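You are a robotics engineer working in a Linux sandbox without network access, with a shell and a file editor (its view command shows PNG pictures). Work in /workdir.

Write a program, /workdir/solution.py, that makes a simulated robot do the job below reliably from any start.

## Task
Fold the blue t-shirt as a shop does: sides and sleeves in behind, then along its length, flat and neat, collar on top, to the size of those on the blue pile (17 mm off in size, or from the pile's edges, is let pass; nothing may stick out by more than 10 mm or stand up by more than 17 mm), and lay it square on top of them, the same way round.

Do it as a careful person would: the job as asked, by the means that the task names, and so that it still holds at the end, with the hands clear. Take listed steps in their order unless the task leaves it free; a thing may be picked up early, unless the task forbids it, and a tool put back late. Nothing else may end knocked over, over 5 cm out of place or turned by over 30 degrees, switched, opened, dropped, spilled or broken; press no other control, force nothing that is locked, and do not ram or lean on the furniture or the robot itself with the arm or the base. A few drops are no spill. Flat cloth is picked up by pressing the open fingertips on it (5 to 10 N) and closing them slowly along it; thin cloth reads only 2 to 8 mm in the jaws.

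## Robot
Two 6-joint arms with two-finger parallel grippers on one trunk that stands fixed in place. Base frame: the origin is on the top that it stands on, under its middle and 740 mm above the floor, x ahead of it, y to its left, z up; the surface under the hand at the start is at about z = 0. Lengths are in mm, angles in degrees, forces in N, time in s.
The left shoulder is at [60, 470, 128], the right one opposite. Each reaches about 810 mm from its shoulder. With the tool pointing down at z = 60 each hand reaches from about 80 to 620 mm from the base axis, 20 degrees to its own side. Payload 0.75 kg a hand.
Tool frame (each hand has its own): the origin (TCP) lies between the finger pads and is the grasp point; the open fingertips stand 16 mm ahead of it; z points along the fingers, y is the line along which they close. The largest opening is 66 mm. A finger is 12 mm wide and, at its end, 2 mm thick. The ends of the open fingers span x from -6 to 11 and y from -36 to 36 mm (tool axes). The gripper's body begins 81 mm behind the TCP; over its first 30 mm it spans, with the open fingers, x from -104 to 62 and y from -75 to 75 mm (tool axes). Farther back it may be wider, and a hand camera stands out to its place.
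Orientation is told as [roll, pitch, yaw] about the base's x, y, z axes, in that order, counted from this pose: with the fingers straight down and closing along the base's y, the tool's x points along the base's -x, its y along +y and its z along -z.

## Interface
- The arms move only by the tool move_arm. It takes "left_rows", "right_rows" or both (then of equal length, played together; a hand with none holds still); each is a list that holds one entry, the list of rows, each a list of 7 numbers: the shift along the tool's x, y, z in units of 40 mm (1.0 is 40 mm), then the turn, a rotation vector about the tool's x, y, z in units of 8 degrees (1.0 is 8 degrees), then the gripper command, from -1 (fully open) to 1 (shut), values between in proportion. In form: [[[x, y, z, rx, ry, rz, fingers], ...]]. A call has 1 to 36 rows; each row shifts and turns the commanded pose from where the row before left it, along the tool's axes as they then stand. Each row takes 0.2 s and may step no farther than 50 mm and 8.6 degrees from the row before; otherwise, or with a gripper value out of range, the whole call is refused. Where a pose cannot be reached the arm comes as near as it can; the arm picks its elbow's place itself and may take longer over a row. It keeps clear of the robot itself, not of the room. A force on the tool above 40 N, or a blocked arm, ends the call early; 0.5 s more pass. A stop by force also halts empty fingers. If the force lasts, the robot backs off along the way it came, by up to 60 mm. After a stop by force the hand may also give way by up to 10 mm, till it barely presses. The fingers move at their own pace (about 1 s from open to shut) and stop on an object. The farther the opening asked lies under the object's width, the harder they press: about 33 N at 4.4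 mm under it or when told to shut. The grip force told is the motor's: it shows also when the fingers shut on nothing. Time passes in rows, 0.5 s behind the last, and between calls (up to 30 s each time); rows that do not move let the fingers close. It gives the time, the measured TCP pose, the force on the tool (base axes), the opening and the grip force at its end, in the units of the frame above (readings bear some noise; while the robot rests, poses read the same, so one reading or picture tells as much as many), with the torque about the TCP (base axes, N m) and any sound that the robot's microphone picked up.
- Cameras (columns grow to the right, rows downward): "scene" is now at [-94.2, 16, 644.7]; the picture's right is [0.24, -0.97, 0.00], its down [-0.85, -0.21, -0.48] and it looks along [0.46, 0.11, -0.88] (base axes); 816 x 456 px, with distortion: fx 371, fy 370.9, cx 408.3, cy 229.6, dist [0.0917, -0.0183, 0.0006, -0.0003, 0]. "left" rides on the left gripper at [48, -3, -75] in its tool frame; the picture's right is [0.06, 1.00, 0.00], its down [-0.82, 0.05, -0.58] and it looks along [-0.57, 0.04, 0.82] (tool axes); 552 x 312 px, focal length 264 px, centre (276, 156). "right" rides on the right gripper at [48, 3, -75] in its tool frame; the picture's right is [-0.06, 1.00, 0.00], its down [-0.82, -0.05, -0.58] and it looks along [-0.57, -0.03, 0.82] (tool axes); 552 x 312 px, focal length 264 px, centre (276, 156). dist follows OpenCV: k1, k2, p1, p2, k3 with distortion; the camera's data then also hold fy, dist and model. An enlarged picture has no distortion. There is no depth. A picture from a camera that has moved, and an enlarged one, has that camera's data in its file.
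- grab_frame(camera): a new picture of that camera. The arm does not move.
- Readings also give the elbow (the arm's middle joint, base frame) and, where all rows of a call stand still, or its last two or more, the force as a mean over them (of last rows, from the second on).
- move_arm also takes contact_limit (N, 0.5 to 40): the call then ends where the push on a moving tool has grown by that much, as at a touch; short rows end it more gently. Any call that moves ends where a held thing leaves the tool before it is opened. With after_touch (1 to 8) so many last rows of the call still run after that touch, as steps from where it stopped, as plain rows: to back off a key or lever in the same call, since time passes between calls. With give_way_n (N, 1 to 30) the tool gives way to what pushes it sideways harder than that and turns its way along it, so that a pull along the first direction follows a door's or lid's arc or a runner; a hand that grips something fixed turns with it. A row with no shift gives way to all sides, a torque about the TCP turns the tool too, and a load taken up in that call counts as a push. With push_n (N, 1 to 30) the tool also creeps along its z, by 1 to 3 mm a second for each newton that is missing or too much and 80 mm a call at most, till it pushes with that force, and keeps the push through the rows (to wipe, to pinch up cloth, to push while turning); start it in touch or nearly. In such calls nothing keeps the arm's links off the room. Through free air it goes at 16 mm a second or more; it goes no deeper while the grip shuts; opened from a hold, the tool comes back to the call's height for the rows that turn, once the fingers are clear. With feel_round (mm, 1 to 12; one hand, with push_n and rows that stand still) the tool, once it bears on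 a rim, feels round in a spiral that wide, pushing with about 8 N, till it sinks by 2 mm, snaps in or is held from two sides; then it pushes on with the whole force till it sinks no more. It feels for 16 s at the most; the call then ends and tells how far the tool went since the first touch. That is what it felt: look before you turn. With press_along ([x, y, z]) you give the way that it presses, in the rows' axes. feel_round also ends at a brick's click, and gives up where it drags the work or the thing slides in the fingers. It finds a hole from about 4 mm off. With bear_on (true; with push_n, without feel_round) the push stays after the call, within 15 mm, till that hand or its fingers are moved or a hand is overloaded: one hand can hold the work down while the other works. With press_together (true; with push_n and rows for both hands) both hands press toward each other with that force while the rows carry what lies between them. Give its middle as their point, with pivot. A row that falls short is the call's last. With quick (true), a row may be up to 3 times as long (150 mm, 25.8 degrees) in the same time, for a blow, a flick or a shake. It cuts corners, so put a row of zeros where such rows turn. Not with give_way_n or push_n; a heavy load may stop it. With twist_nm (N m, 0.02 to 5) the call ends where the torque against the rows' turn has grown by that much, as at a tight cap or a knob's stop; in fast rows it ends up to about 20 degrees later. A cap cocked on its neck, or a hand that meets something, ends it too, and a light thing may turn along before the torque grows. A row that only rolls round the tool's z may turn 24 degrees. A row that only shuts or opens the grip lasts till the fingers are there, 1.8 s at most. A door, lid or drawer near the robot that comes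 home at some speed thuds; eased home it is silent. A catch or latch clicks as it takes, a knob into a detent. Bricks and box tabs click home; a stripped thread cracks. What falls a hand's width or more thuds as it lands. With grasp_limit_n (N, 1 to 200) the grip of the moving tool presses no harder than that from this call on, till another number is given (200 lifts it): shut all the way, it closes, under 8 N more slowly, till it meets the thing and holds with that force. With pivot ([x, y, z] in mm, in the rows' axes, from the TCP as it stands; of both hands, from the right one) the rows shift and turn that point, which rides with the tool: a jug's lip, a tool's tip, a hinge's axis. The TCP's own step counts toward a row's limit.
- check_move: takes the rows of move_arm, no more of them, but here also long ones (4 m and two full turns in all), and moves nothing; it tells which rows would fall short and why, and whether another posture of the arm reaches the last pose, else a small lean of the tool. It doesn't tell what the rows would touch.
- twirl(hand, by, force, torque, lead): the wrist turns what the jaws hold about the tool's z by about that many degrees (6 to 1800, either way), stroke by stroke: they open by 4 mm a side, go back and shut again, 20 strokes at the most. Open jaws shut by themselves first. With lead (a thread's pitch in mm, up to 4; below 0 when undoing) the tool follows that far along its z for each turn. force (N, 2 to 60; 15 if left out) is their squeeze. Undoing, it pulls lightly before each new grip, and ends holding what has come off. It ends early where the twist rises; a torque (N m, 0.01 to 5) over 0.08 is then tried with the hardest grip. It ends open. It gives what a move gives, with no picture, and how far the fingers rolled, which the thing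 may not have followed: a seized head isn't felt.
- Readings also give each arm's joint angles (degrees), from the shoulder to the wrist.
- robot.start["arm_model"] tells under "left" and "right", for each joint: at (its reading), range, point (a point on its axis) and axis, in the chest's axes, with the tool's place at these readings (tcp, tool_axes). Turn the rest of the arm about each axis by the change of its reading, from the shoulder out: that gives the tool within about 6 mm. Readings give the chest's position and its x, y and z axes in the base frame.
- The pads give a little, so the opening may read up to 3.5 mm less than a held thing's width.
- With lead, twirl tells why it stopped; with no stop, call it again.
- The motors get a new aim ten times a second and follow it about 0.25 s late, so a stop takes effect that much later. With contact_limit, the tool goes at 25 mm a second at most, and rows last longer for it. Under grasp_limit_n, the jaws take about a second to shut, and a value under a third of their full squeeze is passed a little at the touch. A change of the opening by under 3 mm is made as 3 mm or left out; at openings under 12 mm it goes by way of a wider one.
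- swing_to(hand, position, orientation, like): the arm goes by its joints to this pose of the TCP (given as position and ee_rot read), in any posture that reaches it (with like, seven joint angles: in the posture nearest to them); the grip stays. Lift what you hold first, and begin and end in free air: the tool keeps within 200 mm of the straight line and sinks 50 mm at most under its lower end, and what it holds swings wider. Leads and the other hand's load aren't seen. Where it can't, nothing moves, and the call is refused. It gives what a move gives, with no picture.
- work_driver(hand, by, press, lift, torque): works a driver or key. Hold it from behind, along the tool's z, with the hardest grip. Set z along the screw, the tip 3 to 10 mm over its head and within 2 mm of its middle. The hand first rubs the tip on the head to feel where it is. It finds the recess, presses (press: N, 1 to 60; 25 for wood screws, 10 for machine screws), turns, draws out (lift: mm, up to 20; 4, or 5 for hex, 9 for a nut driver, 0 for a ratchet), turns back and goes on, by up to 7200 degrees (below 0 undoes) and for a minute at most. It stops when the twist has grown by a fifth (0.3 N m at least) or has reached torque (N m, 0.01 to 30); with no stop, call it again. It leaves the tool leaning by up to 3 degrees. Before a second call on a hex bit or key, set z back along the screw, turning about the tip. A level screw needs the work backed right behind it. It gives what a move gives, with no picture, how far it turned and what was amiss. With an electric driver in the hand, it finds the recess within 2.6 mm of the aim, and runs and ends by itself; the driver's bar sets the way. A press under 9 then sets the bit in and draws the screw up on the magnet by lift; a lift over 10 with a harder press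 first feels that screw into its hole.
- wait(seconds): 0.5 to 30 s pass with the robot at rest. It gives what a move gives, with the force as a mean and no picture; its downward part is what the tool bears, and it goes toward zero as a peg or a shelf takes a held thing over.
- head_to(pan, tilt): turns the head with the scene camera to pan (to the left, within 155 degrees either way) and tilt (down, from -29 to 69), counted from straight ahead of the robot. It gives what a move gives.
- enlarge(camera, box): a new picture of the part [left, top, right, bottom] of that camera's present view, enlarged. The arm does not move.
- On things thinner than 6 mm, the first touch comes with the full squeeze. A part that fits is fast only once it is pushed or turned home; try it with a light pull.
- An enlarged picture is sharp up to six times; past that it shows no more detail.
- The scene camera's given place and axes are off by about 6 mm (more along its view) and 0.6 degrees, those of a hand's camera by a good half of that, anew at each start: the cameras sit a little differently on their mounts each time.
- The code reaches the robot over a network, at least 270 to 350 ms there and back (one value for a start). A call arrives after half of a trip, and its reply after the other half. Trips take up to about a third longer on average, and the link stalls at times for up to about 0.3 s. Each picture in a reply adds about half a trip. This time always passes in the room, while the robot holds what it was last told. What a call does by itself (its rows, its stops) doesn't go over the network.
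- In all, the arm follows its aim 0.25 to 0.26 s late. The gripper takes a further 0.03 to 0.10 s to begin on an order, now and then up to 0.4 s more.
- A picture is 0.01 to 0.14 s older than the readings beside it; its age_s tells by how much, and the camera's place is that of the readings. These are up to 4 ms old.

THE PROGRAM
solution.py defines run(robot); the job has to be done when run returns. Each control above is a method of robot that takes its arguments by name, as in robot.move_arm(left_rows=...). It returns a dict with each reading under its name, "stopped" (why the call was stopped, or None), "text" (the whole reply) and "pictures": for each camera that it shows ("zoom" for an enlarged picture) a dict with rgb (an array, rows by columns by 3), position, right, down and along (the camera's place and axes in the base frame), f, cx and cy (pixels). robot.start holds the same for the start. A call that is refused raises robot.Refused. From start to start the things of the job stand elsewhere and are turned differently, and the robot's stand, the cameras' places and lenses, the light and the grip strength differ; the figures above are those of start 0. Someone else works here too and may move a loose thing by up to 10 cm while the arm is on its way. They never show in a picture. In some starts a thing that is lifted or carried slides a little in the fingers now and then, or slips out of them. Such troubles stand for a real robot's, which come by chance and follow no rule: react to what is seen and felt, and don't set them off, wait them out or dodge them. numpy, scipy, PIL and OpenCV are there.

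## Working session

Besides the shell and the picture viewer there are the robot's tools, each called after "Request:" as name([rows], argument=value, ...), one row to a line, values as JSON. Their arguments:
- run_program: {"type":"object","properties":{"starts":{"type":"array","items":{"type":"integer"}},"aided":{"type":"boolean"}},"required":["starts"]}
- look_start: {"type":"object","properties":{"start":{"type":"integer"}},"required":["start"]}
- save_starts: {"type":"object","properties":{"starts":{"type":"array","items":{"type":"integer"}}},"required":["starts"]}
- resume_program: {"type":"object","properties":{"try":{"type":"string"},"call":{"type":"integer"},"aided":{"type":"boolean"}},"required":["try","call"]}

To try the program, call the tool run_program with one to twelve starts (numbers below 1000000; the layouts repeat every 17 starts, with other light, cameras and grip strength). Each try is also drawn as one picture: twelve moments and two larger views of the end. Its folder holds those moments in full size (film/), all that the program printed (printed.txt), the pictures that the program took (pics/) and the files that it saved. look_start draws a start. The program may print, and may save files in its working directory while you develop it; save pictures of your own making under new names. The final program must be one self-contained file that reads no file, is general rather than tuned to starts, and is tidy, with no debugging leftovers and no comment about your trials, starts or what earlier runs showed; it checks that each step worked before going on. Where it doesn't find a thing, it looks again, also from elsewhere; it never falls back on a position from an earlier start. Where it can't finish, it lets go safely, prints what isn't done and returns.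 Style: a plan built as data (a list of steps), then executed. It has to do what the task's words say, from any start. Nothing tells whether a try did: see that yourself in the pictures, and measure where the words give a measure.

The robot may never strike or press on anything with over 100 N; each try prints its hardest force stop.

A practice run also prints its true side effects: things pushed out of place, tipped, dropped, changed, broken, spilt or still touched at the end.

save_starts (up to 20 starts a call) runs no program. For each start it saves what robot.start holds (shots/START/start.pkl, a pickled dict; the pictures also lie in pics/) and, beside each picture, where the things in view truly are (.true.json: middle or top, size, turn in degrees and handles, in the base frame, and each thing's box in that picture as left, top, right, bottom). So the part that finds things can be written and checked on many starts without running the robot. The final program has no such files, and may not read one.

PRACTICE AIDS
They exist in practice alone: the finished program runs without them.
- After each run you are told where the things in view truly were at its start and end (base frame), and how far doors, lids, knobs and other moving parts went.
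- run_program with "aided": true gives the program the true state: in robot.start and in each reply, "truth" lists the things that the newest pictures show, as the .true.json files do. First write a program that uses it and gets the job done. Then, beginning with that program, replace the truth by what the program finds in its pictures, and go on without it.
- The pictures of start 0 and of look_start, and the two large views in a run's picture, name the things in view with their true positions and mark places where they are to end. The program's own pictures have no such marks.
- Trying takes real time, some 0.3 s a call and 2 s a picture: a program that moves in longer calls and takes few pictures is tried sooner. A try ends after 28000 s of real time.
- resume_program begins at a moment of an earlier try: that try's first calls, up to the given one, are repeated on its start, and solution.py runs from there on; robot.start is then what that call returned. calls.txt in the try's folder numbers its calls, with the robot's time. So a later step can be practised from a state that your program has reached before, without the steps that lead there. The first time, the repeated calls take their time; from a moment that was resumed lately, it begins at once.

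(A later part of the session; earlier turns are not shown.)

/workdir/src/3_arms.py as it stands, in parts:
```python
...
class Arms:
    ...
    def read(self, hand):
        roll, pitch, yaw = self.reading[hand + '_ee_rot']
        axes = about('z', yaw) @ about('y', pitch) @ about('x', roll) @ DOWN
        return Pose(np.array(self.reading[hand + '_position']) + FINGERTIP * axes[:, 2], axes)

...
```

```bash
cd /workdir && cat src/3_arms.py
```

```text
# ---------------------------------------------------------------- arms

HANDS = ('left', 'right')
SIDE = {'left': 1, 'right': -1}
DOWN = np.diag([-1.0, 1.0, -1.0])
FINGERTIP, WRIST_TO_TIP, UPPER_ARM, FOREARM = 16.0, 215.7, 305.9, 300.0
SHOULDER = {hand: np.array([60.0, 470.0 * SIDE[hand], 128.0]) for hand in HANDS}

Pose = namedtuple('Pose', 'tip axes')


def pointing(yaw, lean=0.0, sway=0.0):
    """Tool axes: fingers down, closing across yaw, leant to point along yaw, swayed to point to its left."""
    return about('z', yaw) @ about('x', sway) @ about('y', -lean) @ DOWN


def between(a, b, share):
    return Pose(a.tip + share * (b.tip - a.tip), a.axes @ rotation(share * turn_between(a.axes, b.axes)))


def raised(pose, height):
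    return Pose(pose.tip + height * UP, pose.axes)


def tool_directions():
    a, b = (grid.ravel() for grid in np.meshgrid(*[np.arange(-100, 100.1, 2.5)] * 2))
    tilt = np.hypot(a, b)
    scale = np.sin(np.radians(tilt)) / np.maximum(tilt, 1e-9)
    return np.c_[a * scale, b * scale, -np.cos(np.radians(tilt))][tilt <= 100]


DIRECTIONS = tool_directions()


def arm_angles(wrist):
    """For wrists, counted from the shoulder: the arm's bearing, and the upper arm's and forearm's angles from upright."""
    x, y, z = wrist.T
    span = np.clip(np.linalg.norm(wrist, axis=-1), 60, 605)
    upper = np.arctan2(np.hypot(x, y), z) - np.arccos((UPPER_ARM ** 2 + span ** 2 - FOREARM ** 2) / (2 * UPPER_ARM * span))
    lower = upper + np.pi - np.arccos((UPPER_ARM ** 2 + FOREARM ** 2 - span ** 2) / (2 * UPPER_ARM * FOREARM))
    return np.arctan2(y, x), upper, lower


class Arm:
    """The geometry of one arm; offsets tells how far its joints truly stand off their readings."""

    def __init__(self, hand, offsets=np.zeros(6)):
        self.side, self.shoulder, self.offsets = SIDE[hand], SHOULDER[hand], offsets

    def joints(self, pose):
        swing, upper, lower = np.degrees(arm_angles(pose.tip - WRIST_TO_TIP * pose.axes[:, 2] - self.shoulder))
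        wrist = (about('z', swing) @ about('y', lower)).T @ pose.axes
        roll, twist = bearing(wrist[:, 2]), bearing(wrist[2] * (-1, 1, 1))
        return np.array([swing, upper, lower - upper, roll, np.degrees(np.arccos(np.clip(wrist[2, 2], -1, 1))), twist])

    def forward(self, joints):
        swing, upper, elbow, roll, bend, twist = joints
        first = about('z', swing) @ about('y', upper)
        second = first @ about('y', elbow)
        axes = second @ about('z', roll) @ about('y', bend) @ about('z', twist)
        return Pose(self.shoulder + UPPER_ARM * first[:, 2] + FOREARM * second[:, 2] + WRIST_TO_TIP * axes[:, 2], axes)

    def bent(self, pose, by):
        joints = self.joints(pose)
        before, after = self.forward(joints), self.forward(joints + by)
        return Pose(pose.tip + after.tip - before.tip, after.axes)

    def truly(self, read):
        return self.bent(read, self.offsets)

    def as_read(self, pose):
        return self.bent(pose, -self.offsets)

    def slack(self, tip, directions):
        """Room to spare, in mm, with the tool along each direction; below 0 the arm cannot get there."""
        wrist = tip - directions * WRIST_TO_TIP - self.shoulder
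        out, stretch = np.hypot(wrist[:, 0], wrist[:, 1]), np.linalg.norm(wrist, axis=1)
        swing, upper, lower = arm_angles(wrist)
        forward = np.cos(swing) * directions[:, 0] + np.sin(swing) * directions[:, 1]
        bend = np.degrees(np.arccos(np.clip(np.sin(lower) * forward + np.cos(lower) * directions[:, 2], -1, 1)))
        droop = np.degrees(np.arctan2(forward, directions[:, 2]) % (2 * np.pi) - lower)
        swing, upper = np.degrees(swing) - self.offsets[0], np.degrees(upper) - self.offsets[1]
        return np.min([595 - stretch, stretch - 170, out - 120, 3 * (120 - bend), 2 * (droop - 10), 5 * (79 - upper),
                       np.radians(74.5 + self.side * swing) * out], axis=0)

    def reaches(self, pose):
        return self.slack(pose.tip, pose.axes[None, :, 2])[0] >= 0

    def within_reach(self, pose):
        """The pose, leant no more than the arm needs to get there."""
        if self.reaches(pose):
            return pose
        direction = pose.axes[:, 2]
        best = DIRECTIONS[np.argmax(DIRECTIONS @ direction + 0.2 * np.minimum(self.slack(pose.tip, DIRECTIONS), 0))]
        axis = np.cross(direction, best)
        sine = max(np.linalg.norm(axis), 1e-9)
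        return Pose(pose.tip, rotation(axis / sine * np.degrees(np.arctan2(sine, direction @ best))) @ pose.axes)

    def pinch_pose(self, spot, yaw, lean):
        """A reachable pose near the wanted yaw and lean in which both fingertips touch down beside the spot."""
        options = [(turn, tilt) for turn in range(-45, 46, 3) for tilt in range(-36, 49, 3)]
        axes = np.array([pointing(yaw + turn, tilt) for turn, tilt in options])
        room = np.min([self.slack(spot + z * UP, axes[:, :, 2]) for z in (-12, 45)], axis=0) - 6
        cost = np.array([2 * abs(turn) + abs(tilt - lean) for turn, tilt in options]) - 20 * np.minimum(room, 0)
        best = np.argmin(cost)
        return Pose(spot - (2.5 + 5 * np.tanh(options[best][1] / 10)) * axes[best][:, 0], axes[best])


Sighting = namedtuple('Sighting', 'hand joints camera rays noise')


def sighting(hand, read, picture, outline, z):
    """The rays from a hand's camera to the cloth's edge near the outline, in the tool's axes; None if it shows little."""
    rays = picture.rays(cloth_edge(picture.rgb))
    rays /= np.linalg.norm(rays, axis=1, keepdims=True)
    rays = rays[rays[:, 2] < -0.4]
    span = (z - picture.position[2]) / rays[:, 2]
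    near = np.flatnonzero(outline.distance(meet_plane(picture.position, rays, z)) < 25 + 0.12 * span)
    if len(near) < 80:
        return None
    near = near[::len(near) // 150 + 1]
    return Sighting(hand, Arm(hand).joints(read), (picture.position - read.tip) @ read.axes, rays[near] @ read.axes,
                    0.5 + 0.003 * span[near] / -rays[near, 2])


def calibrate(sightings, outline, z):
    """Both arms with their joints' offsets, the frame in which the outline truly lies, and the share of rays that fit."""
    first = {'left': 3, 'right': 15}
    arm_spread = [1.5, 1, 1, 3, 2.5, 3] + [2.2] * 3 + [0.2] * 3

    def place(x):
        points = []
        for seen in sightings:
            offsets, mount = x[first[seen.hand]:][:12].reshape(2, 6)
            tip, axes = Arm(seen.hand).forward(seen.joints + offsets)
            points.append(meet_plane(tip + axes @ (seen.camera + mount[:3]), seen.rays @ (axes @ rotation(mount[3:])).T, z))
        return Frame(x[:2], x[2]).local(np.vstack(points))

    noise = np.concatenate([seen.noise for seen in sightings])
    x = outline.fit(place, [8, 8, 0.6] + 2 * arm_spread, noise, rounds=24, worth=15 * len(sightings))
    arms = {hand: Arm(hand, x[first[hand]:][:6]) for hand in HANDS}
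    return arms, Frame(x[:2], x[2]), float(np.mean(outline.distance(place(x)) < 2.5 * noise))


class Arms:
    """Moves the fingertips of both hands through true poses."""

    def __init__(self, robot):
        self.robot, self.reading = robot, robot.start
        self.gap = {hand: self.opening(hand) for hand in HANDS}
        self.use({hand: Arm(hand) for hand in HANDS})

    def use(self, arms):
        self.arm, self.aim = arms, {}
        self.take_stock(HANDS)

    def read(self, hand):
        roll, pitch, yaw = self.reading[hand + '_ee_rot']
        axes = about('z', yaw) @ about('y', pitch) @ about('x', roll) @ DOWN
        return Pose(np.array(self.reading[hand + '_position']) + FINGERTIP * axes[:, 2], axes)

    def pose(self, hand):
        return self.arm[hand].truly(self.read(hand))

    def opening(self, hand):
        return self.reading[hand + '_gripper_width']

    def take_stock(self, hands):
        """Counts the next moves from where the hands have come to rest."""
        for hand in hands:
            self.aim[hand] = self.pose(hand)

    def play(self, tracks, **how):
        """Runs equally long lists of (pose, gap), a row for each."""
        count = len(next(iter(tracks.values())))
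        for first in range(0, count, 36):
            rows = {hand + '_rows': [[self.row(hand, *item) for item in track[first:first + 36]]]
                    for hand, track in tracks.items()}
            self.reading = self.robot.move_arm(**rows, **how)
            log_move(self, tracks)  # DEV
            if self.reading['stopped'] or 'out of reach' in self.reading['text']:
                self.take_stock(tracks)
                return False
        return True

    def row(self, hand, pose, gap):
        last, new = self.arm[hand].as_read(self.aim[hand]), self.arm[hand].as_read(pose)
        shift = last.axes.T @ (new.tip - last.tip - FINGERTIP * (new.axes[:, 2] - last.axes[:, 2]))
        self.aim[hand], self.gap[hand] = pose, gap
        return [*map(float, shift / 40), *map(float, turn_between(last.axes, new.axes) / 8), float(np.clip(1 - gap / 33, -1, 1))]

    def travel(self, paths, step=30.0, gap=None):
        """Takes the hands together through equally long lists of poses, leaning the tools where they must."""
        keys = {hand: [self.aim[hand]] for hand in paths}
        for hand, path in paths.items():
            for a, b in zip([self.aim[hand]] + path, path):
                keys[hand] += [self.arm[hand].within_reach(between(a, b, share)) for share in (0.25, 0.5, 0.75, 1.0)]
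        effort = np.max([[max(np.linalg.norm(b.tip - a.tip) / step, np.linalg.norm(turn_between(a.axes, b.axes)) / 7.5, 1e-4)
                          for a, b in zip(path, path[1:])] for path in keys.values()], axis=0)
        clock = np.r_[0, np.cumsum(effort)]
        marks = np.interp(np.linspace(0, clock[-1], int(np.ceil(clock[-1])) + 1)[1:], clock, np.arange(len(clock)))
        starts = np.minimum(marks.astype(int), len(effort) - 1)
        return self.play({hand: [(between(path[i], path[i + 1], mark - i), self.gap[hand] if gap is None else gap)
                                 for i, mark in zip(starts, marks)] for hand, path in keys.items()})

    def arrive(self, goals, within=2.5, tries=3):
        """Makes up for what the soft joints left short of the goals."""
        for _ in range(tries):
            self.take_stock(goals)
            off = {hand: [goal] for hand, goal in goals.items() if np.linalg.norm(goal.tip - self.aim[hand].tip) > within}
            if not off:
                return True
            self.travel(off, 15)
        self.take_stock(goals)
        return False

    def shift(self, shifts, step=30.0, gap=None):
        return self.travel({hand: [Pose(self.aim[hand].tip + by, self.aim[hand].axes)] for hand, by in shifts.items()}, step, gap)
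```

```bash
cd /workdir && cat src/4_job.py
```

```text
import time, pickle
LOG = open('log.txt', 'w'); TAG = ['']; T0 = [time.time()]; RAW = []
def log(*a): print(*a, file=LOG, flush=True)
def tag(s): TAG[0] = s
def r1(a): return np.round(a, 1).tolist()
def log_move(arms, tracks):
    r = arms.reading; log(f"{TAG[0]} n={len(next(iter(tracks.values())))} t={r['time_s']} real={time.time()-T0[0]:.0f}" + (f" STOP {r['stopped']}" if r['stopped'] else ''))
    for h in tracks:
        p = arms.pose(h); log(f"   {h[0]} aim={r1(arms.aim[h].tip)} lag={r1(p.tip-arms.aim[h].tip)} F={r[h+'_contact_force']} w={r[h+'_gripper_width']} gf={r[h+'_gripper_force']} r={r[h+'_ee_rot']} q={np.round(r[h+'_joint angles']).astype(int).tolist()}")
    for l in r['text'].split('\n'):
        if any(k in l for k in ('reach', 'sound', 'left the', 'slip')): log('   !!', l)
class Spy:
    def __init__(self, robot): self.robot, self.start, self.Refused = robot, robot.start, robot.Refused; RAW.append(('start', '', {}, {k: v for k, v in robot.start.items() if k != 'pictures'}))
    def __getattr__(self, name):
        def call(**kw):
            r = getattr(self.robot, name)(**kw); RAW.append((name, TAG[0], kw, {k: v for k, v in r.items() if k != 'pictures'})); return r
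        return call
LAY = [(136,-213),(253,-287),(182,-240),(108,-236),(192,-231),(168,-257),(214,-211),(250,-201),(169,-247),(201,-236),(212,-159),(134,-231),(263,-305),(160,-218),(100,-195),(246,-283),(72,-223)]
LAY2 = [(290,169),(291,87),(279,216),(299,110),(276,220),(277,122),(293,178),(289,208),(306,121),(286,111),(284,219),(288,166),(271,131),(262,162),(276,171),(276,142),(248,188)]

VIEWS = [(170, -60, -60, 10, -20, 150), (330, -70, -20, -20, 15, 260), (330, 70, 30, 20, 20, 140), (170, 70, 65, -10, -15, 270),
         (250, 0, 50, 25, -25, 200), (300, 0, 0, 0, 0, 290), (200, 0, -35, 25, 25, 230), (330, 0, -65, -5, 0, 130)]


class Job:
    def __init__(self, robot):
        self.robot, self.arms, self.fix = robot, Arms(robot), np.zeros(6)
        self.whole = None

    def look(self, frame=BASE, span_s=(-140, 670), span_t=(-520, 560), z=2.0, cell=2.0):
        corners = Picture(self.whole).project(np.array([frame.at(s, t, z) for s in span_s for t in span_t]))
        size = self.whole['rgb'].shape[1::-1]
        box = np.r_[np.clip(corners.min(0) - 8, 0, size), np.clip(corners.max(0) + 8, 0, size)]
        r = self.robot.enlarge(camera='scene', box=[int(v) for v in box])
        self.picture = Picture(r['pictures']['zoom'], self.fix)
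        return TopView(self.picture, frame, span_s, span_t, z, cell)

    def park(self, hands=HANDS):
        tag('park')
        a = self.arms
        a.travel({h: [Pose(a.aim[h].tip * LEVEL + max(a.aim[h].tip[2], 140) * UP, a.aim[h].axes), Pose(np.array([340.0, 440 * SIDE[h], 220]), pointing(-90 * SIDE[h]))] for h in hands}, 45)

    def tune(self, shirt, outline):
        a, seen = self.arms, []
        for h in HANDS:
            for s, t, turn, lean, sway, distance in VIEWS:
                spot = shirt.at(s, t); axes = pointing(bearing(spot - SHOULDER[h]) + turn, lean, sway)
                tip = np.maximum(spot - axes @ (-0.35, 0, 0.94) * distance, (150, -1000, 110))
                tag('view'); a.travel({h: [Pose(tip, axes)]}, 45)
                seen.append(sighting(h, a.read(h), Picture(self.robot.grab_frame(camera=h)['pictures'][h]), outline, 2))
            a.take_stock([h]); self.park([h])
        arms, frame, ok = calibrate([x for x in seen if x], outline, 2)
        log('tune', sum(x is not None for x in seen), ok, r1(frame.origin), frame.yaw, r1(arms['left'].offsets), r1(arms['right'].offsets))
        a.use(arms)
        given, fixed = Picture(self.whole), Picture(self.whole, self.fix)
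        self.fix = np.r_[(frame.at(*fixed.position) - given.position) @ given.axes, turn_between(given.axes, about('z', frame.yaw) @ fixed.axes)]

    def squeeze(self, grips, gap, force):
        a = self.arms
        down = np.mean([-grips[h].axes[2] for h in grips], axis=0)
        how = dict(push_n=force, press_along=[float(v) for v in down / np.linalg.norm(down)])
        def still(gaps): return {h: [(a.aim[h], w) for w in gaps] for h in grips}
        for n in range(4):
            before = {h: a.pose(h).tip[2] for h in grips}
            tag('press'); a.play(still([gap] * (9 if n == 0 else 4)), **how)
            if n and all(before[h] - a.pose(h).tip[2] < 0.8 for h in grips): break
        self.held.update({h: a.pose(h).tip for h in grips})
        tag('close'); a.play(still(list(np.linspace(gap, 0, int(gap / 15) + 2)[1:])), **how)
        tag('firm'); a.play(still([0]), grasp_limit_n=24)

    def pinch(self, grips, gap, force, least):
        a = self.arms
        grips = dict(grips); self.held = {}
        def over(height, hands=grips): return {h: raised(grips[h], height) for h in hands}
        def path(*heights, hands=grips): return {h: [over(z)[h] for z in heights] for h in hands}
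        tag('over'); a.travel(path(110, 40), 45, gap); a.take_stock(grips)
        todo, story = list(grips), []
        for attempt in range(3):
            tag('near'); a.travel(path(10, hands=todo), 10); a.arrive(over(10, todo), 3, 2)
            self.squeeze({h: grips[h] for h in todo}, gap, force + 2 * attempt)
            a.take_stock(todo)
            log('   off', {h: r1(self.held[h] - grips[h].tip) for h in todo})
            for h in todo: self.robot.grab_frame(camera=h)
            story.append(' '.join(f"{h[0]}{a.opening(h)}/{a.reading[h + '_gripper_force']:.0f}" for h in todo))
            todo = [h for h in todo if a.opening(h) < least]
            if not todo or attempt == 2: break
            tag('reopen'); a.play({h: [(a.aim[h], 20)] for h in todo}, grasp_limit_n=200)
            a.shift({h: 60 * UP for h in todo}, 20); a.take_stock(todo)
            for h in todo: grips[h] = Pose(grips[h].tip + (5, -10)[attempt] * grips[h].axes[:, 0] * LEVEL, grips[h].axes)
            a.travel(path(30, hands=todo), 10, gap); a.take_stock(todo)
        print('w', ' > '.join(story), end=' '); log('story', story)
        self.slid = {h: self.held[h] - grips[h].tip for h in grips}
        return min(a.opening(h) for h in grips) > .8

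    def release(self, hands, gap, rise=50, wipe=None):
        a = self.arms
        tag('open'); a.play({h: [(a.aim[h], gap)] for h in hands}, grasp_limit_n=200)
        paths = {h: [raised(a.aim[h], rise)] for h in hands}
        if wipe is not None:
            paths = {h: [Pose(a.aim[h].tip + wipe + z * UP, a.aim[h].axes) for z in (0, rise)] for h in hands}
        tag('up'); a.travel(paths, 20)

    def snap(self): self.robot.grab_frame(camera='scene')

    def panel(self, frame, span, z, name):
        view = self.look(frame, span, (-190, 190), z, 1.0)
        p = Panel(min(view.patches(), key=lambda q: np.linalg.norm(q.centre - frame.at(np.mean(span), 0)[:2])), frame.yaw)
        msg = f"{name}: o={r1(p.frame.origin[:2])} yaw={p.frame.yaw:.1f} L={p.length:.0f} w0={p.base_width:.0f} w1={p.width_at(p.length):.0f} out={p.sticks_out:.0f} skew={p.skew*180:.0f}"
        log(msg); print(msg)
        return p


def run(robot):
    try: attempt(Spy(robot))
    finally: pickle.dump(RAW, open('raw.pkl', 'wb'))


def resumed(robot):
    j = Job(robot); j.arms.use({h: Arm(h, np.array(KNOWN[h])) for h in HANDS}); j.fix = np.array(KNOWN['fix']); pickle.dump(j.fix, open('fix.pkl', 'wb'))
    j.whole = robot.grab_frame(camera='scene')['pictures']['scene']
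    return j, Frame(*KNOWN['pile'])
def top_z(r):
    t = [t for t in r.get('truth', []) if t['name'] == 'blue t-shirt']
    return t[0]['top_z'] if t else None
STEREO = []
def stereo(j, C, z, hand='right'):
    a = j.arms; yaw = bearing(C.origin - SHOULDER[hand]); yaw += -40 if hand == 'right' else 0; axes = pointing(yaw, -10); views = []
    for u, v in ((0, 0), (0, 45), (-40, 0), (0, -45), (40, 0)):
        tip = C.at(0, 0, z + 205) + heading(yaw) * (u - 135) + heading(yaw + 90) * v
        tag('stereo'); a.travel({hand: [Pose(tip, axes)]}, 45, 66)
        d = j.robot.grab_frame(camera=hand)['pictures'][hand]; read, true = a.read(hand), a.pose(hand); R = true.axes @ read.axes.T
        views.append(dict(d, position=true.tip + R @ (np.array(d['position']) - read.tip), **{k: R @ np.array(d[k]) for k in ('right', 'down', 'along')}))
    STEREO.append((C.origin, C.yaw, z, views)); pickle.dump(STEREO, open('stereo.pkl', 'wb'))


def true_picture(j, hand):
    a = j.arms; d = j.robot.grab_frame(camera=hand)['pictures'][hand]; read, true = a.read(hand), a.pose(hand); R = true.axes @ read.axes.T
    return dict(d, position=true.tip + R @ (np.array(d['position']) - read.tip), **{k: R @ np.array(d[k]) for k in ('right', 'down', 'along')})
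def overhead(j, C, name='over.pkl'):
    a = j.arms; axes = pointing(bearing(C.origin - SHOULDER['right']) - 105, -40); spot = C.at(0, 0, 470) - axes @ (48, 0, -91)
    tag('overhead'); a.travel({'right': [Pose(C.at(40, 0, 260), pointing(C.yaw + 60)), Pose(spot, axes)]}, 45, 66); pickle.dump(true_picture(j, 'right'), open(name, 'wb'))
def pat(j, C, top):
    a = j.arms; yaw = C.yaw + (180 if C.origin[0] < 175 else 0); track = []
    spots = [(s, t * (-1) ** i) for i, s in enumerate((-95, -52, -9, 34, 77)) for t in (-45, 45)]
    poses = [a.arm['right'].pinch_pose(C.at(s, t, top + 5), yaw, 0) for s, t in spots]
    tag('pat'); a.travel({'right': [raised(poses[0], 120), raised(poses[0], 60)]}, 45, 50); last = a.aim['right']
    for p in poses:
        n = int(max(np.linalg.norm(raised(p, 60).tip - last.tip) / 40, np.linalg.norm(turn_between(last.axes, p.axes)) / 6)) + 1
        track += [between(last, raised(p, 60), (i + 1) / n) for i in range(n)] + [raised(p, z) for z in (60, 30, 12, 0, 0, 30, 60)]; last = track[-1]
    a.play({'right': [(p, 50) for p in track]})


def sweep(a, hand, keys, gap):
    track, last = [], a.aim[hand]
    for p, step in keys:
        n = int(max(np.linalg.norm(p.tip - last.tip) / step, np.linalg.norm(turn_between(last.axes, p.axes)) / 6)) + 1
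        track += [between(last, p, (i + 1) / n) for i in range(n)]; last = p
    a.play({hand: [(p, gap) for p in track]})
def tuck(j, C, top, edge, places):
    a = j.arms; axes = pointing(C.yaw + 90); keys = []
    for side, s in places:
        P = lambda t, z: a.arm['right'].within_reach(Pose(C.at(s, side * (t + 8), top + z), axes))
        keys += [(P(138, 70), 45), (P(138, 70), 45), (P(138, -8), 35), (P(138, -8), 35), (P(104, -8), 15), (P(95, 5), 10), (P(edge, 5), 10), (P(edge, 5), 10), (P(edge, 5), 10), (P(edge + 22, 10), 20), (P(edge + 22, 70), 35)]
    tag('tuck'); a.travel({'right': [raised(keys[0][0], 50)]}, 45, 36); sweep(a, 'right', keys, 36)
```

```bash
cd /workdir && cat src/5_exp.py
```

```text
def attempt(robot):
    j = Job(robot); a = j.arms
    robot.head_to(pan=0, tilt=64); j.park()
    j.whole = robot.grab_frame(camera='scene')['pictures']['scene']; pic = Picture(j.whole)
    patches = TopView(pic, BASE, (-140, 670), (-520, 560), 2, 2).patches()
    shirt, miss = fit_open_shirt(patches[0]); around = patches[1].centre
    patch = j.look(shirt, (-20, 470), (-280, 280), 2, 1.5).patches()[0]
    shirt, miss = fit_open_shirt(patch); j.fix = scene_fix(j.picture, patch, shirt, 2)
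    patch = TopView(Picture(j.picture.data, j.fix), shirt, (-20, 470), (-280, 280), 2, 1.0).patches()[0]
    j.tune(shirt, Outline(patch.corners))
    shirt, miss2 = fit_open_shirt(j.look(shirt, (-40, 490), (-300, 300), 2, 1.5).patches()[0])
    log('shirt', r1(shirt.origin), shirt.yaw, miss, miss2, 'fix', r1(j.fix))
    pp = j.look(Frame(around, 0), (-200, 170), (-170, 200), 32, 1).patches()
    pp = min(pp, key=lambda q: np.linalg.norm(q.centre - around)); pile = Panel(pp, collar_bearing(pp))
    log('pile', r1(pile.frame.at(pile.length / 2, 0)), pile.frame.yaw, pile.length, pile.width, r1(pile.frame.local(pp.print).mean(0)))
    k = int(np.argmin(np.linalg.norm(np.array(LAY2) - shirt.at(232, 0)[:2], axis=1) + np.linalg.norm(np.array(LAY) - pile.frame.at(pile.length / 2, 0)[:2], axis=1)))
    pickle.dump(j.fix, open('fix.pkl', 'wb'))
    V = VARIANTS.get(k, VARIANTS[None]); print(k, V['name'], end=' ')
    # sides
    want = {'left': V['collar'], 'right': V['hem']}; S_AT = {'left': 399, 'right': 24}
    grips = {'left': a.arm['left'].pinch_pose(shirt.at(399, 1 - want['left'] / 2, 2), shirt.yaw, 0), 'right': a.arm['right'].pinch_pose(shirt.at(24, -1 - want['right'] / 2, 2), shirt.yaw + 180, 15)}
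    tag('turn'); a.travel({'left': [Pose(shirt.at(404, 60, 170), pointing(shirt.yaw))], 'right': [Pose(np.array([260., -80, 190]), pointing(120))]}, 45, 42)
    if not j.pinch(grips, 42, 6, 2.0): return
    s_at = {h: shirt.local(j.held[h])[0] for h in HANDS}; log('held', {h: r1(shirt.local(j.held[h])) for h in HANDS})
    D = V['drag']; W = Frame((125 + max(D - 15, 0), 12), 0)
    axes = {h: rotation([0, 0, -shirt.yaw]) @ grips[h].axes for h in HANDS}
    def line(keys, step=30, within=3):
        paths = {h: [Pose(W.at(s_at[h] + (V['taut'] if h == 'left' else 0) + key.get('s', 0), key[h][0], key[h][1]), axes[h]) for key in keys] for h in HANDS}
        a.travel(paths, step); tag('arrive'); a.arrive({h: paths[h][-1] for h in HANDS}, within, 2)
    def both(t, z, dl=0, s=0): return {'left': (t + dl, z), 'right': (t, z), 's': s}
    turn = {'left': want['left'] - 3.0, 'right': want['right'] - 5.0}; dl = V['dl']; high = 278 + want['left'] / 2; t0 = 2 * turn['right'] + 4 - high
    dl += want['left'] - want['right']
    tag('hang'); line([both(t0 + 104, 220), both(t0 + 34, high, 0, -D), both(t0, high, dl, -D)], 35, 6)
    tag('lay1'); line([both(t0 + 30, high - 30, dl, -D), both(t0 + 108, high - 108, dl), {h: (turn[h] + 4 + (V['dl'] if h == 'left' else 0), turn[h]) for h in HANDS}])
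    down = {h: 12.0 for h in HANDS}
    for again in range(3):
        tag('lay2'); line([{h: (down[h], 12) for h in HANDS}], 25)
        view = j.look(W, (-30, 480), (-40, 260), 5, 1.0); patch = view.patches(4000)
        edge = W.local(np.vstack([p.edge[p.free] for p in patch])); edge = edge[(edge[:, 1] > 110) & (edge[:, 0] > 30) & (edge[:, 0] < 390)]
        slope, offset = line_through(*edge.T); got = {h: offset + slope * S_AT[h] for h in HANDS}
        down = {h: W.local(a.pose(h).tip)[1] for h in HANDS}; err = {h: got[h] - down[h] + 16 - want[h] for h in HANDS}
        print(f"e{err['right']:+.0f}{err['left']:+.0f}", end=' '); log('edge', got, down, err)
        mean = np.mean(list(err.values()))
        if again == 1 or abs(mean) < 3: break
        err = {h: np.clip((err[h] + mean) / 2, -10, 20) for h in HANDS}
        tag('back'); line([{h: (got[h] - 20, got[h] - down[h] - 12) for h in HANDS}, {h: (got[h] + err[h], got[h] - down[h] + 8 - err[h]) for h in HANDS}], 30, 4)
        down = {h: down[h] + 2 * err[h] for h in HANDS}
    j.release(HANDS, 22); j.park()
    strip = j.panel(W.moved(0, 88), (-40, 490), 4, 'strip')
    # length
    gap, fold = V['gap'], strip.length - 232 + V['shift']
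    lean = {'left': 48, 'right': 39}
    half = {h: max(strip.width_at(fold) / 2 - V['inset'], 28) + 3 for h in HANDS}
    grips = {h: a.arm[h].pinch_pose(strip.frame.at(fold, SIDE[h] * half[h], 8), strip.frame.yaw - 90 * SIDE[h], lean[h]) for h in HANDS}
    if not j.pinch(grips, gap, 8, 4.0): return
    at = {h: strip.frame.local(j.held[h]) for h in HANDS}; log('held', {h: r1(at[h]) for h in HANDS}, 'fold', fold)
    mid = np.mean([at[h][0] for h in HANDS]); free = strip.length - mid - gap / 2
    def pair(F, s, z, more=0): return {h: Pose(F.at(s, at[h][1] + SIDE[h] * V['spread'], z), pointing(F.yaw - 90 * SIDE[h], lean[h] + SIDE[h] * more)) for h in HANDS}
    def go(keys, step=30, within=4):
        a.travel({h: [key[h] for key in keys] for h in HANDS}, step); tag('arrive')
        a.arrive({h: a.arm[h].within_reach(keys[-1][h]) for h in HANDS}, within, 2)
    P = pile.frame.moved(pile.length / 2); C = P.moved(0, 8); M = V['more']; top = 42; left = a.arm['left']
    end = 121 - free
    def easy(pose):
        got = left.within_reach(pose)
        return left.slack(got.tip, got.axes[None, :, 2])[0] > -3 and got.axes[2, 2] < -0.48 and np.linalg.norm(turn_between(pose.axes, got.axes)) < 38
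    short = next(d for d in range(0, 200, 2) if easy(pair(C, end + d, top + 12, M / 2)['left']))
    drag = short - 6 if short > 10 else 0
    Q = C.moved(short, 0.6 * drag * -at['right'][1] / 105)
    def can(s, t): return left.slack(pair(Q.moved(0, t), s, top + free - 8)['left'].tip, DIRECTIONS).max() > 2
    start = next((s for s in range(128, 104, -2) if can(s, 0)), 106); aside = next(d for d in range(8, 200, 2) if can(start, d))
    print('short', short, 'start', start, 'aside', aside); log('short', short, 'start', start, 'aside', aside, 'C', r1(C.origin), C.yaw, 'free', free)
    tag('lift'); go([pair(strip.frame, mid, free + 75)], 30, 6); j.look(strip.frame, (mid - 200, mid + 200), (-150, 150), 150, 2)
    tag('carry'); go([pair(Q.moved(0, aside), start, top + free + 25, M)]); j.snap()
    tag('lay'); go([pair(Q.moved(0, aside), start, top + free - 8, M), pair(Q.moved(0, 4), end + 110, top + 85, M), pair(Q, end + 35, top + 32, .8 * M), pair(Q, end, top + 21, M / 2)], 22, 3)
    j.look(C, (-170, 230), (-170, 170), 55, 1.0)
    wipe = -V['wipe'] * C.along if V['wipe'] else None
    if drag:
        j.release(['left'], 30); j.park(['left'])
        goal = Pose(pair(C, end, top + 23)['right'].tip, pair(C, end, top, M / 2)['right'].axes)
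        tag('drag'); a.travel({'right': [goal]}, 12); a.arrive({'right': a.arm['right'].within_reach(goal)}, 3)
        j.look(C, (-170, 230), (-170, 170), 55, 1.0)
        j.release(['right'], 30, wipe=wipe)
    else:
        j.release(HANDS, 30, wipe=wipe)
    j.park()
    j.look(C, (-170, 230), (-170, 170), 55, 1.0); print('top', top_z(robot.grab_frame(camera='scene')), end=' ')
    pat(j, P, top); overhead(j, P); j.park(['right'])
    j.look(C, (-170, 230), (-170, 170), 55, 1.0); print(top_z(robot.grab_frame(camera='scene')))
    log('time', a.reading['time_s'], 'real', round(time.time() - T0[0]))

VARIANTS = {None: dict(name='D', hem=160, collar=170, taut=-4, dl=12, gap=66, inset=52, spread=5, wipe=20, more=0, drag=0, shift=22)}
for k in (2, 6, 10, 3): VARIANTS[k] = dict(VARIANTS[None], name='E', drag=40, shift=0)
for k in (4, 7, 9, 13): VARIANTS[k] = dict(VARIANTS[None], name='F', drag=70, shift=0)
```

```bash
cd /workdir && ls runs runs/018* | head -60; cat dev/skew2.py; cat dev/over.py; cat dev/sides.py
```

```text
runs:
002_start0
003_start0
003_start1
003_start4
004_start16
005_start0
005_start1
005_start11
005_start13
005_start5
005_start8
006_start1
006_start11
006_start15
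006_start16
006_start3
006_start4
006_start7
006_start8
007_start1
007_start10
007_start2
007_start4
007_start6
007_start7
007_start8
007_start9
008_start1
008_start10
008_start11
008_start12
008_start15
008_start2
008_start4
008_start5
008_start6
008_start7
008_start8
008_start9
009_start0
009_start1
009_start10
009_start14
009_start16
009_start2
009_start3
009_start4
009_start5
009_start7
009_start8
009_start9
010_start0
010_start10
010_start14
010_start4
010_start5
010_start9
011_start0
011_start1
import pickle,numpy as np,re,glob,sys,os
sys.argv=sys.argv[:1]
exec(open('/workdir/dev/ends.py').read().split("if __name__")[0])
exec(open('/workdir/src/3_arms.py').read())
R=[]
for d in sorted(glob.glob('/workdir/runs/01[4789]_start*')+glob.glob('/workdir/runs/02*_start*')):
    if not os.path.exists(d+'/raw.pkl'): continue
    raw=pickle.load(open(d+'/raw.pkl','rb')); last=''; out={}; L=open(d+'/log.txt').read().split('\n')
    try: sl=[l for l in L if l.startswith(('strip','creased'))][-1]; held=eval(re.findall(r'\{.*\}',[l for l in L if l.startswith('held')][1])[0])
    except IndexError: continue
    yaw=float(re.findall(r'yaw=(\S+)',sl)[0]); o=eval(re.findall(r'o=(\[.*?\])',sl)[0]); F=Frame(o,yaw)
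    off=re.findall(r'\[[^\]]*\]',[l for l in L if l.startswith('tune')][0]); arms={'left':Arm('left',np.array(eval(off[1]))),'right':Arm('right',np.array(eval(off[2])))}
    def pose(r,h):
        roll,pitch,y=r[h+'_ee_rot']; ax=about('z',y)@about('y',pitch)@about('x',roll)@DOWN; return arms[h].truly(Pose(np.array(r[h+'_position'])+16*ax[:,2],ax))
    for name,tag,kw,r in raw:
        if name=='move_arm' and tag not in('arrive','park','up','stereo','overhead'): last=tag
        t=[t for t in r.get('truth',[]) if t['name']=='blue t-shirt']
        if name=='move_arm' and tag=='firm': firm=r
        if name=='enlarge' and t and last not in out: out[last]=(t[0],r)
    if 'lift' not in out: continue
    t0=out['open'][0]; t1,r=out['lift']; g=lambda t,k:F.local(np.array(t[k]))
    neck=(g(t1,'neck')-g(t0,'neck'))[1]; hem=(g(t1,'own_corners')-g(t0,'own_corners'))[:2,1].mean(); cen=(g(t1,'centre')-g(t0,'centre'))[1]
    pl,pr=pose(r,'left'),pose(r,'right'); fl,fr=pose(firm,'left'),pose(firm,'right')
    mv=(F.local(pl.tip)+F.local(pr.tip)-F.local(fl.tip)-F.local(fr.tip))[1]/2
    sp=held['left'][1]-held['right'][1]
    row=[neck-mv,hem-mv,cen-mv,(held['left'][0]-held['right'][0])/sp*57,(F.local(fl.tip)-F.local(fr.tip))[0]/sp*57,(pl.tip-pr.tip)[2]/sp*57,wrap(bearing(fl.axes[:,1])-yaw),wrap(bearing(-fr.axes[:,1])-yaw),firm['left_gripper_width']-firm['right_gripper_width'],(held['left'][1]+held['right'][1])/2,(g(t0,'neck')-g(t0,'centre'))[1],sp]
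    R.append(row)
    if '-v' in os.environ.get('V',''): print(d[14:],np.round(row).astype(int))
R=np.array(R); np.set_printoptions(linewidth=200,suppress=True)
print('neck hem cen | ds_held ds_firm dz yawL yawR dw tmid neck0 spacing'); print(R.mean(0).round(1)); print(R.std(0).round(1)); print(np.corrcoef(R.T)[:3].round(2))
"""over.py run starts... : the overhead picture in the true pile frame"""
import sys,pickle,os,numpy as np,cv2
from PIL import Image
exec(open('/workdir/src/1_geometry.py').read()); exec(open('/workdir/src/2_vision.py').read())
ims=[]; c=float(os.environ.get('CELL',1.05)); cols=int(os.environ.get('COLS',6))
for s in sys.argv[2:]:
    d=f'/workdir/runs/{sys.argv[1]}_start{s}'; raw=pickle.load(open(d+'/raw.pkl','rb')); T=[r[3]['truth'] for r in raw if len(r[3].get('truth',[]))>2][-1]
    P=max([t for t in T if t['name'].startswith('folded')],key=lambda t:t['centre'][2]); F=Frame(P['centre'],P['yaw']+90); S=[t for t in T if t['name']=='blue t-shirt'][0]
    for name in os.environ.get('PICS','over').split(','):
        im=TopView(Picture(pickle.load(open(f'{d}/{name}.pkl','rb'))),F,(-145,150),(-140,140),float(os.environ.get('Z',52)),c).rgb.copy()
        px=lambda s_,t_:(int((t_+140)/c),int((s_+145)/c))
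        cv2.rectangle(im,px(-114.5,-94.5),px(114.5,94.5),(255,255,0),1)
        for k,col in(('corners',(0,255,0)),('own_corners',(255,0,255))):
            for p in S[k]: cv2.circle(im,px(*F.local(np.array(p))),2,col,-1)
        im=im[::-1,::-1].copy(); cv2.putText(im,f"{s} top {S['top_z']:.0f}",(4,16),0,.55,(255,255,255),2); ims.append(im)
while len(ims)%cols: ims.append(ims[0]*0)
Image.fromarray(np.vstack([np.hstack(ims[i:i+cols]) for i in range(0,len(ims),cols)])).save('/tmp/t.png')
"""sides.py run starts: outward move of each hem corner / sleeve tip from the strip to the hang and to the end; strip barrel"""
import sys,pickle,re,glob,json,os,numpy as np
sys.argv,args=sys.argv[:1],sys.argv[1:]
exec(open('/workdir/dev/ends.py').read().split("if __name__")[0])
A=[]
for s in args[1:]:
    d=f'/workdir/runs/{args[0]}_start{s}'; raw=pickle.load(open(d+'/raw.pkl','rb')); last=''; on=False; out={}; zs=iter(sorted(glob.glob(d+'/pics/*_zoom.png')))
    T=[r[3]['truth'] for r in raw if len(r[3].get('truth',[]))>2][-1]; P=max([t for t in T if t['name'].startswith('folded')],key=lambda t:t['centre'][2])
    L=[l for l in open(d+'/log.txt') if l.startswith('strip')][0]; yaw=float(re.findall(r'yaw=(\S+)',L)[0])
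    for name,tag,kw,r in raw:
        if name=='move_arm' and tag not in('arrive','park','up','stereo','overhead'): last=tag
        t=[t for t in r.get('truth',[]) if t['name']=='blue t-shirt']
        if name=='enlarge':
            z=next(zs)
            if t and last not in out: out[last]=(t[0],z)
    def tips(t,F): return F.local(np.array(t['own_corners']))[:,1]*(1,-1,-1,1),F.local(np.array(t['neck']))[1]
    t0,z=out['open']; F0=Frame(t0['centre'],yaw); a,n0=tips(t0,F0); b,n1=tips(out['lift'][0],F0)
    t=out['pat'][0]; F=Frame(P['centre'],P['yaw']+90); k=F.local(np.array(t['corners'])); near=k[np.argsort(k[:,0])[:2]]; far=k[np.argsort(k[:,0])[2:]]; F=F.moved(0,near[:,1].mean()); c,n2=tips(t,F)
    p=Panel(TopView(load(z),F0,(-280,260),(-140,140),4,1).patches()[0],yaw); e=p.edge
    side=lambda s,g:np.max(g*e[abs(e[:,0]-s)<6,1])
    bar=[side(215,g)-(side(25,g)+side(380,g))/2 for g in(1,-1)]; w=[side(s,1)+side(s,-1) for s in(25,215,380)]
    row=np.r_[w,bar,b-a,n1-n0,c-a,n2-n0,np.ptp(near[:,1]),far[:,1].max()-near[:,1].max(),near[:,1].min()-far[:,1].min()]; A.append(row)
    fmt='w %3.0f %3.0f %3.0f barrel L%+3.0f R%+3.0f | hang hemL%+4.0f hemR%+4.0f slvR%+4.0f slvL%+4.0f neck%+4.0f | end %+4.0f %+4.0f %+4.0f %+4.0f neck%+4.0f | fold %3.0f flare L%+3.0f R%+3.0f'
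    print(s.rjust(3),fmt%tuple(row))
print('avg',fmt%tuple(np.mean(A,0)))
```

```bash
cd /workdir && python3 - <<'E'
s=open('dev/skew2.py').read()
s=s.replace("        if name=='enlarge' and t and last not in out: out[last]=(t[0],r)","        if name=='move_arm': lastmove=r\n        if name=='enlarge' and t and last not in out: out[last]=(t[0],lastmove)")
open('dev/skew2.py','w').write(s)
E
V=-v python3 dev/skew2.py; python3 dev/over.py 018 35 36 37 38 39 40 41 42 43 44 47 49; python3 dev/sides.py 018 35 36 37 38 39 40 41 42 43 44 47 49
```

```text
014_start0 [-16  -3  -3   0  -1  -1   1  -1   0   1  -1 101]
014_start1 [15  5  4  2  2  3  0  0  1  0 10 56]
014_start10 [-25 -16  -6  -3  -2   1   1  -1   0   1   6  66]
014_start11 [ -7 -12  -2   1   4   2   1   0   1   1  -2  84]
014_start15 [-12   4  -2   0   0   3   0  -1  -1   0   5  78]
014_start2 [  0 -17   0  -2  -1   1   1   0   0   0  -3  80]
014_start3 [  0 -10   1   0  -1   4   0   0   1   0   6  57]
014_start4 [-7  5  2  1  0 -2  0  0 -1  0  4 82]
014_start5 [ 4 -6  4  1  3  3  0  0  0  0 13 73]
014_start6 [-5 11  1  0  0  2  1  0  0  0  8 94]
014_start7 [-10 -26  -5   0   2  -1   1   0   0   0  11  86]
014_start9 [-4 -1  0  0  0  1  1 -1  0  0  4 99]
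017_start17 [-3 -6 -2  0 -3 -1  1  0 -1 -1  8 52]
017_start18 [ 1  0  0  1  1  3  0  0  0  0 -3 60]
017_start19 [-13 -25  -7   2   3   1   1   0   0   0   9  64]
017_start20 [-8 15  1 -2 -5  4  1  0  1  2 10 53]
017_start21 [ 2 11  2  2  2  4  1  0  0  1 -1 65]
017_start22 [-5 -7  0  3  4 -2  1  0  0  0  5 59]
017_start23 [-4 15  2  0  2  2  0  0  0  0  7 60]
017_start24 [-3 -8  0  0  2  4  1 -1  1  0  7 66]
017_start25 [-1  1  3  0 -2  3  1  0  0  1  9 56]
017_start26 [-17  -1  -2   1   0   2   0   0   0   0   9  61]
017_start27 [-8 -2  0 -1  0  2  1  0 -1  0  5 61]
017_start30 [ 9 15  8  1  0  1  0 -1  0  0 10 62]
018_start35 [ 12 -10  -1  -2   0   4   1  -1  -1  -1  -2  54]
018_start36 [ -4 -13  -3   0  -1   1   1   0  -1  -1   3  53]
018_start37 [-17  -9  -4  -4  -3  -3   0  -1   0   1   4  48]
018_start38 [12 -4  1  1 -1 -3  1  0  0  0  7 45]
018_start39 [ -9 -11  -1  -1   0   3   1  -1  -1   0   6  45]
018_start40 [-4 17  3  1  1 -2  1  0 -1  0 12 47]
018_start41 [-3 -8 -5  2  3  1  1 -1  1 -1  5 46]
018_start42 [-4  1  2  2  1  5  1  0 -1  1 13 44]
018_start43 [ 13 -14  -1   2   2   2   1  -1   1  -1  13  48]
018_start44 [-8  9 -3  1 -2  5  1  0  0 -2  7 45]
018_start47 [ 2  0  1  1  0  0  1  0  1  0  8 50]
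018_start49 [-9 18  1  0  0 -3  0  0  0 -1 10 53]
neck hem cen | ds_held ds_firm dz yawL yawR dw tmid neck0 spacing
[-3.8 -2.3 -0.3  0.3  0.2  1.4  0.6 -0.4  0.1  0.1  6.2 62.6]
[ 8.7 11.2  3.1  1.5  2.   2.3  0.2  0.2  0.6  0.8  4.5 15.7]
[[ 1.    0.13  0.59  0.4   0.25  0.21 -0.01  0.01  0.19 -0.27  0.08 -0.27]
 [ 0.13  1.    0.66  0.08 -0.2   0.06 -0.33 -0.01 -0.08  0.09  0.19 -0.12]
 [ 0.59  0.66  1.    0.2  -0.01  0.18 -0.37  0.08  0.04  0.15  0.23 -0.08]]
 35 w 156 171 166 barrel L +9 R +1 | hang hemL  +1 hemR +22 slvR  +9 slvL  +5 neck +12 | end   -0  +78   +0   +8 neck  -2 | fold 169 flare L-10 R -4
 36 w 166 169 164 barrel L +5 R -1 | hang hemL  -9 hemR +18 slvR  +6 slvL +36 neck  -4 | end   -1  +19   +0  +42 neck  +4 | fold 168 flare L -1 R +9
 37 w 164 165 161 barrel L +2 R +1 | hang hemL  +9 hemR +29 slvR +32 slvL +38 neck -18 | end  +32  +29  +25  +48 neck -15 | fold 156 flare L +7 R+18
 38 w 155 160 154 barrel L +6 R -1 | hang hemL +28 hemR +35 slvR  +3 slvL  -5 neck +13 | end  +48  +27   -2  +13 neck +30 | fold 146 flare L+39 R -6
 39 w 152 163 160 barrel L +6 R +1 | hang hemL +11 hemR +34 slvR  +2 slvL -13 neck -10 | end  +13  +38   +6  -21 neck -14 | fold 159 flare L +1 R+18
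 40 w 164 168 161 barrel L +3 R +3 | hang hemL +20 hemR -16 slvR +37 slvL +25 neck  -4 | end   +7   -8  +27  +16 neck  +1 | fold 162 flare L+13 R +5
 41 w 162 161 156 barrel L +3 R -1 | hang hemL  +4 hemR +21 slvR +20 slvL  -1 neck  -2 | end  +40  +22  +20   +1 neck  -7 | fold 161 flare L -4 R+26
 42 w 146 156 151 barrel L +9 R -2 | hang hemL +16 hemR +15 slvR  -3 slvL  +8 neck  -4 | end  +21  +28   +4   +5 neck -17 | fold 147 flare L +2 R+15
 43 w 159 165 160 barrel L +4 R +2 | hang hemL  +8 hemR +33 slvR  +1 slvL -17 neck +14 | end  -15  +27  +10  -24 neck  +4 | fold 158 flare L-15 R +5
 44 w 158 164 154 barrel L +5 R +3 | hang hemL +38 hemR +13 slvR +22 slvL  +7 neck  -4 | end  +52  +19  +19   +3 neck  +2 | fold 159 flare L +5 R+19
 47 w 162 165 162 barrel L +2 R +1 | hang hemL +21 hemR +21 slvR +21 slvL  +7 neck  +1 | end  +29  +17  +25  +13 neck  -8 | fold 159 flare L +4 R+20
 49 w 164 169 174 barrel L -2 R +2 | hang hemL +23 hemR -13 slvR  +7 slvL +29 neck  -9 | end  +27  +14  +11  +19 neck  -6 | fold 172 flare L -4 R +8
avg w 159 165 160 barrel L +4 R +1 | hang hemL +14 hemR +18 slvR +13 slvL +10 neck  -1 | end  +21  +26  +12  +10 neck  -2 | fold 160 flare L +3 R+11
```

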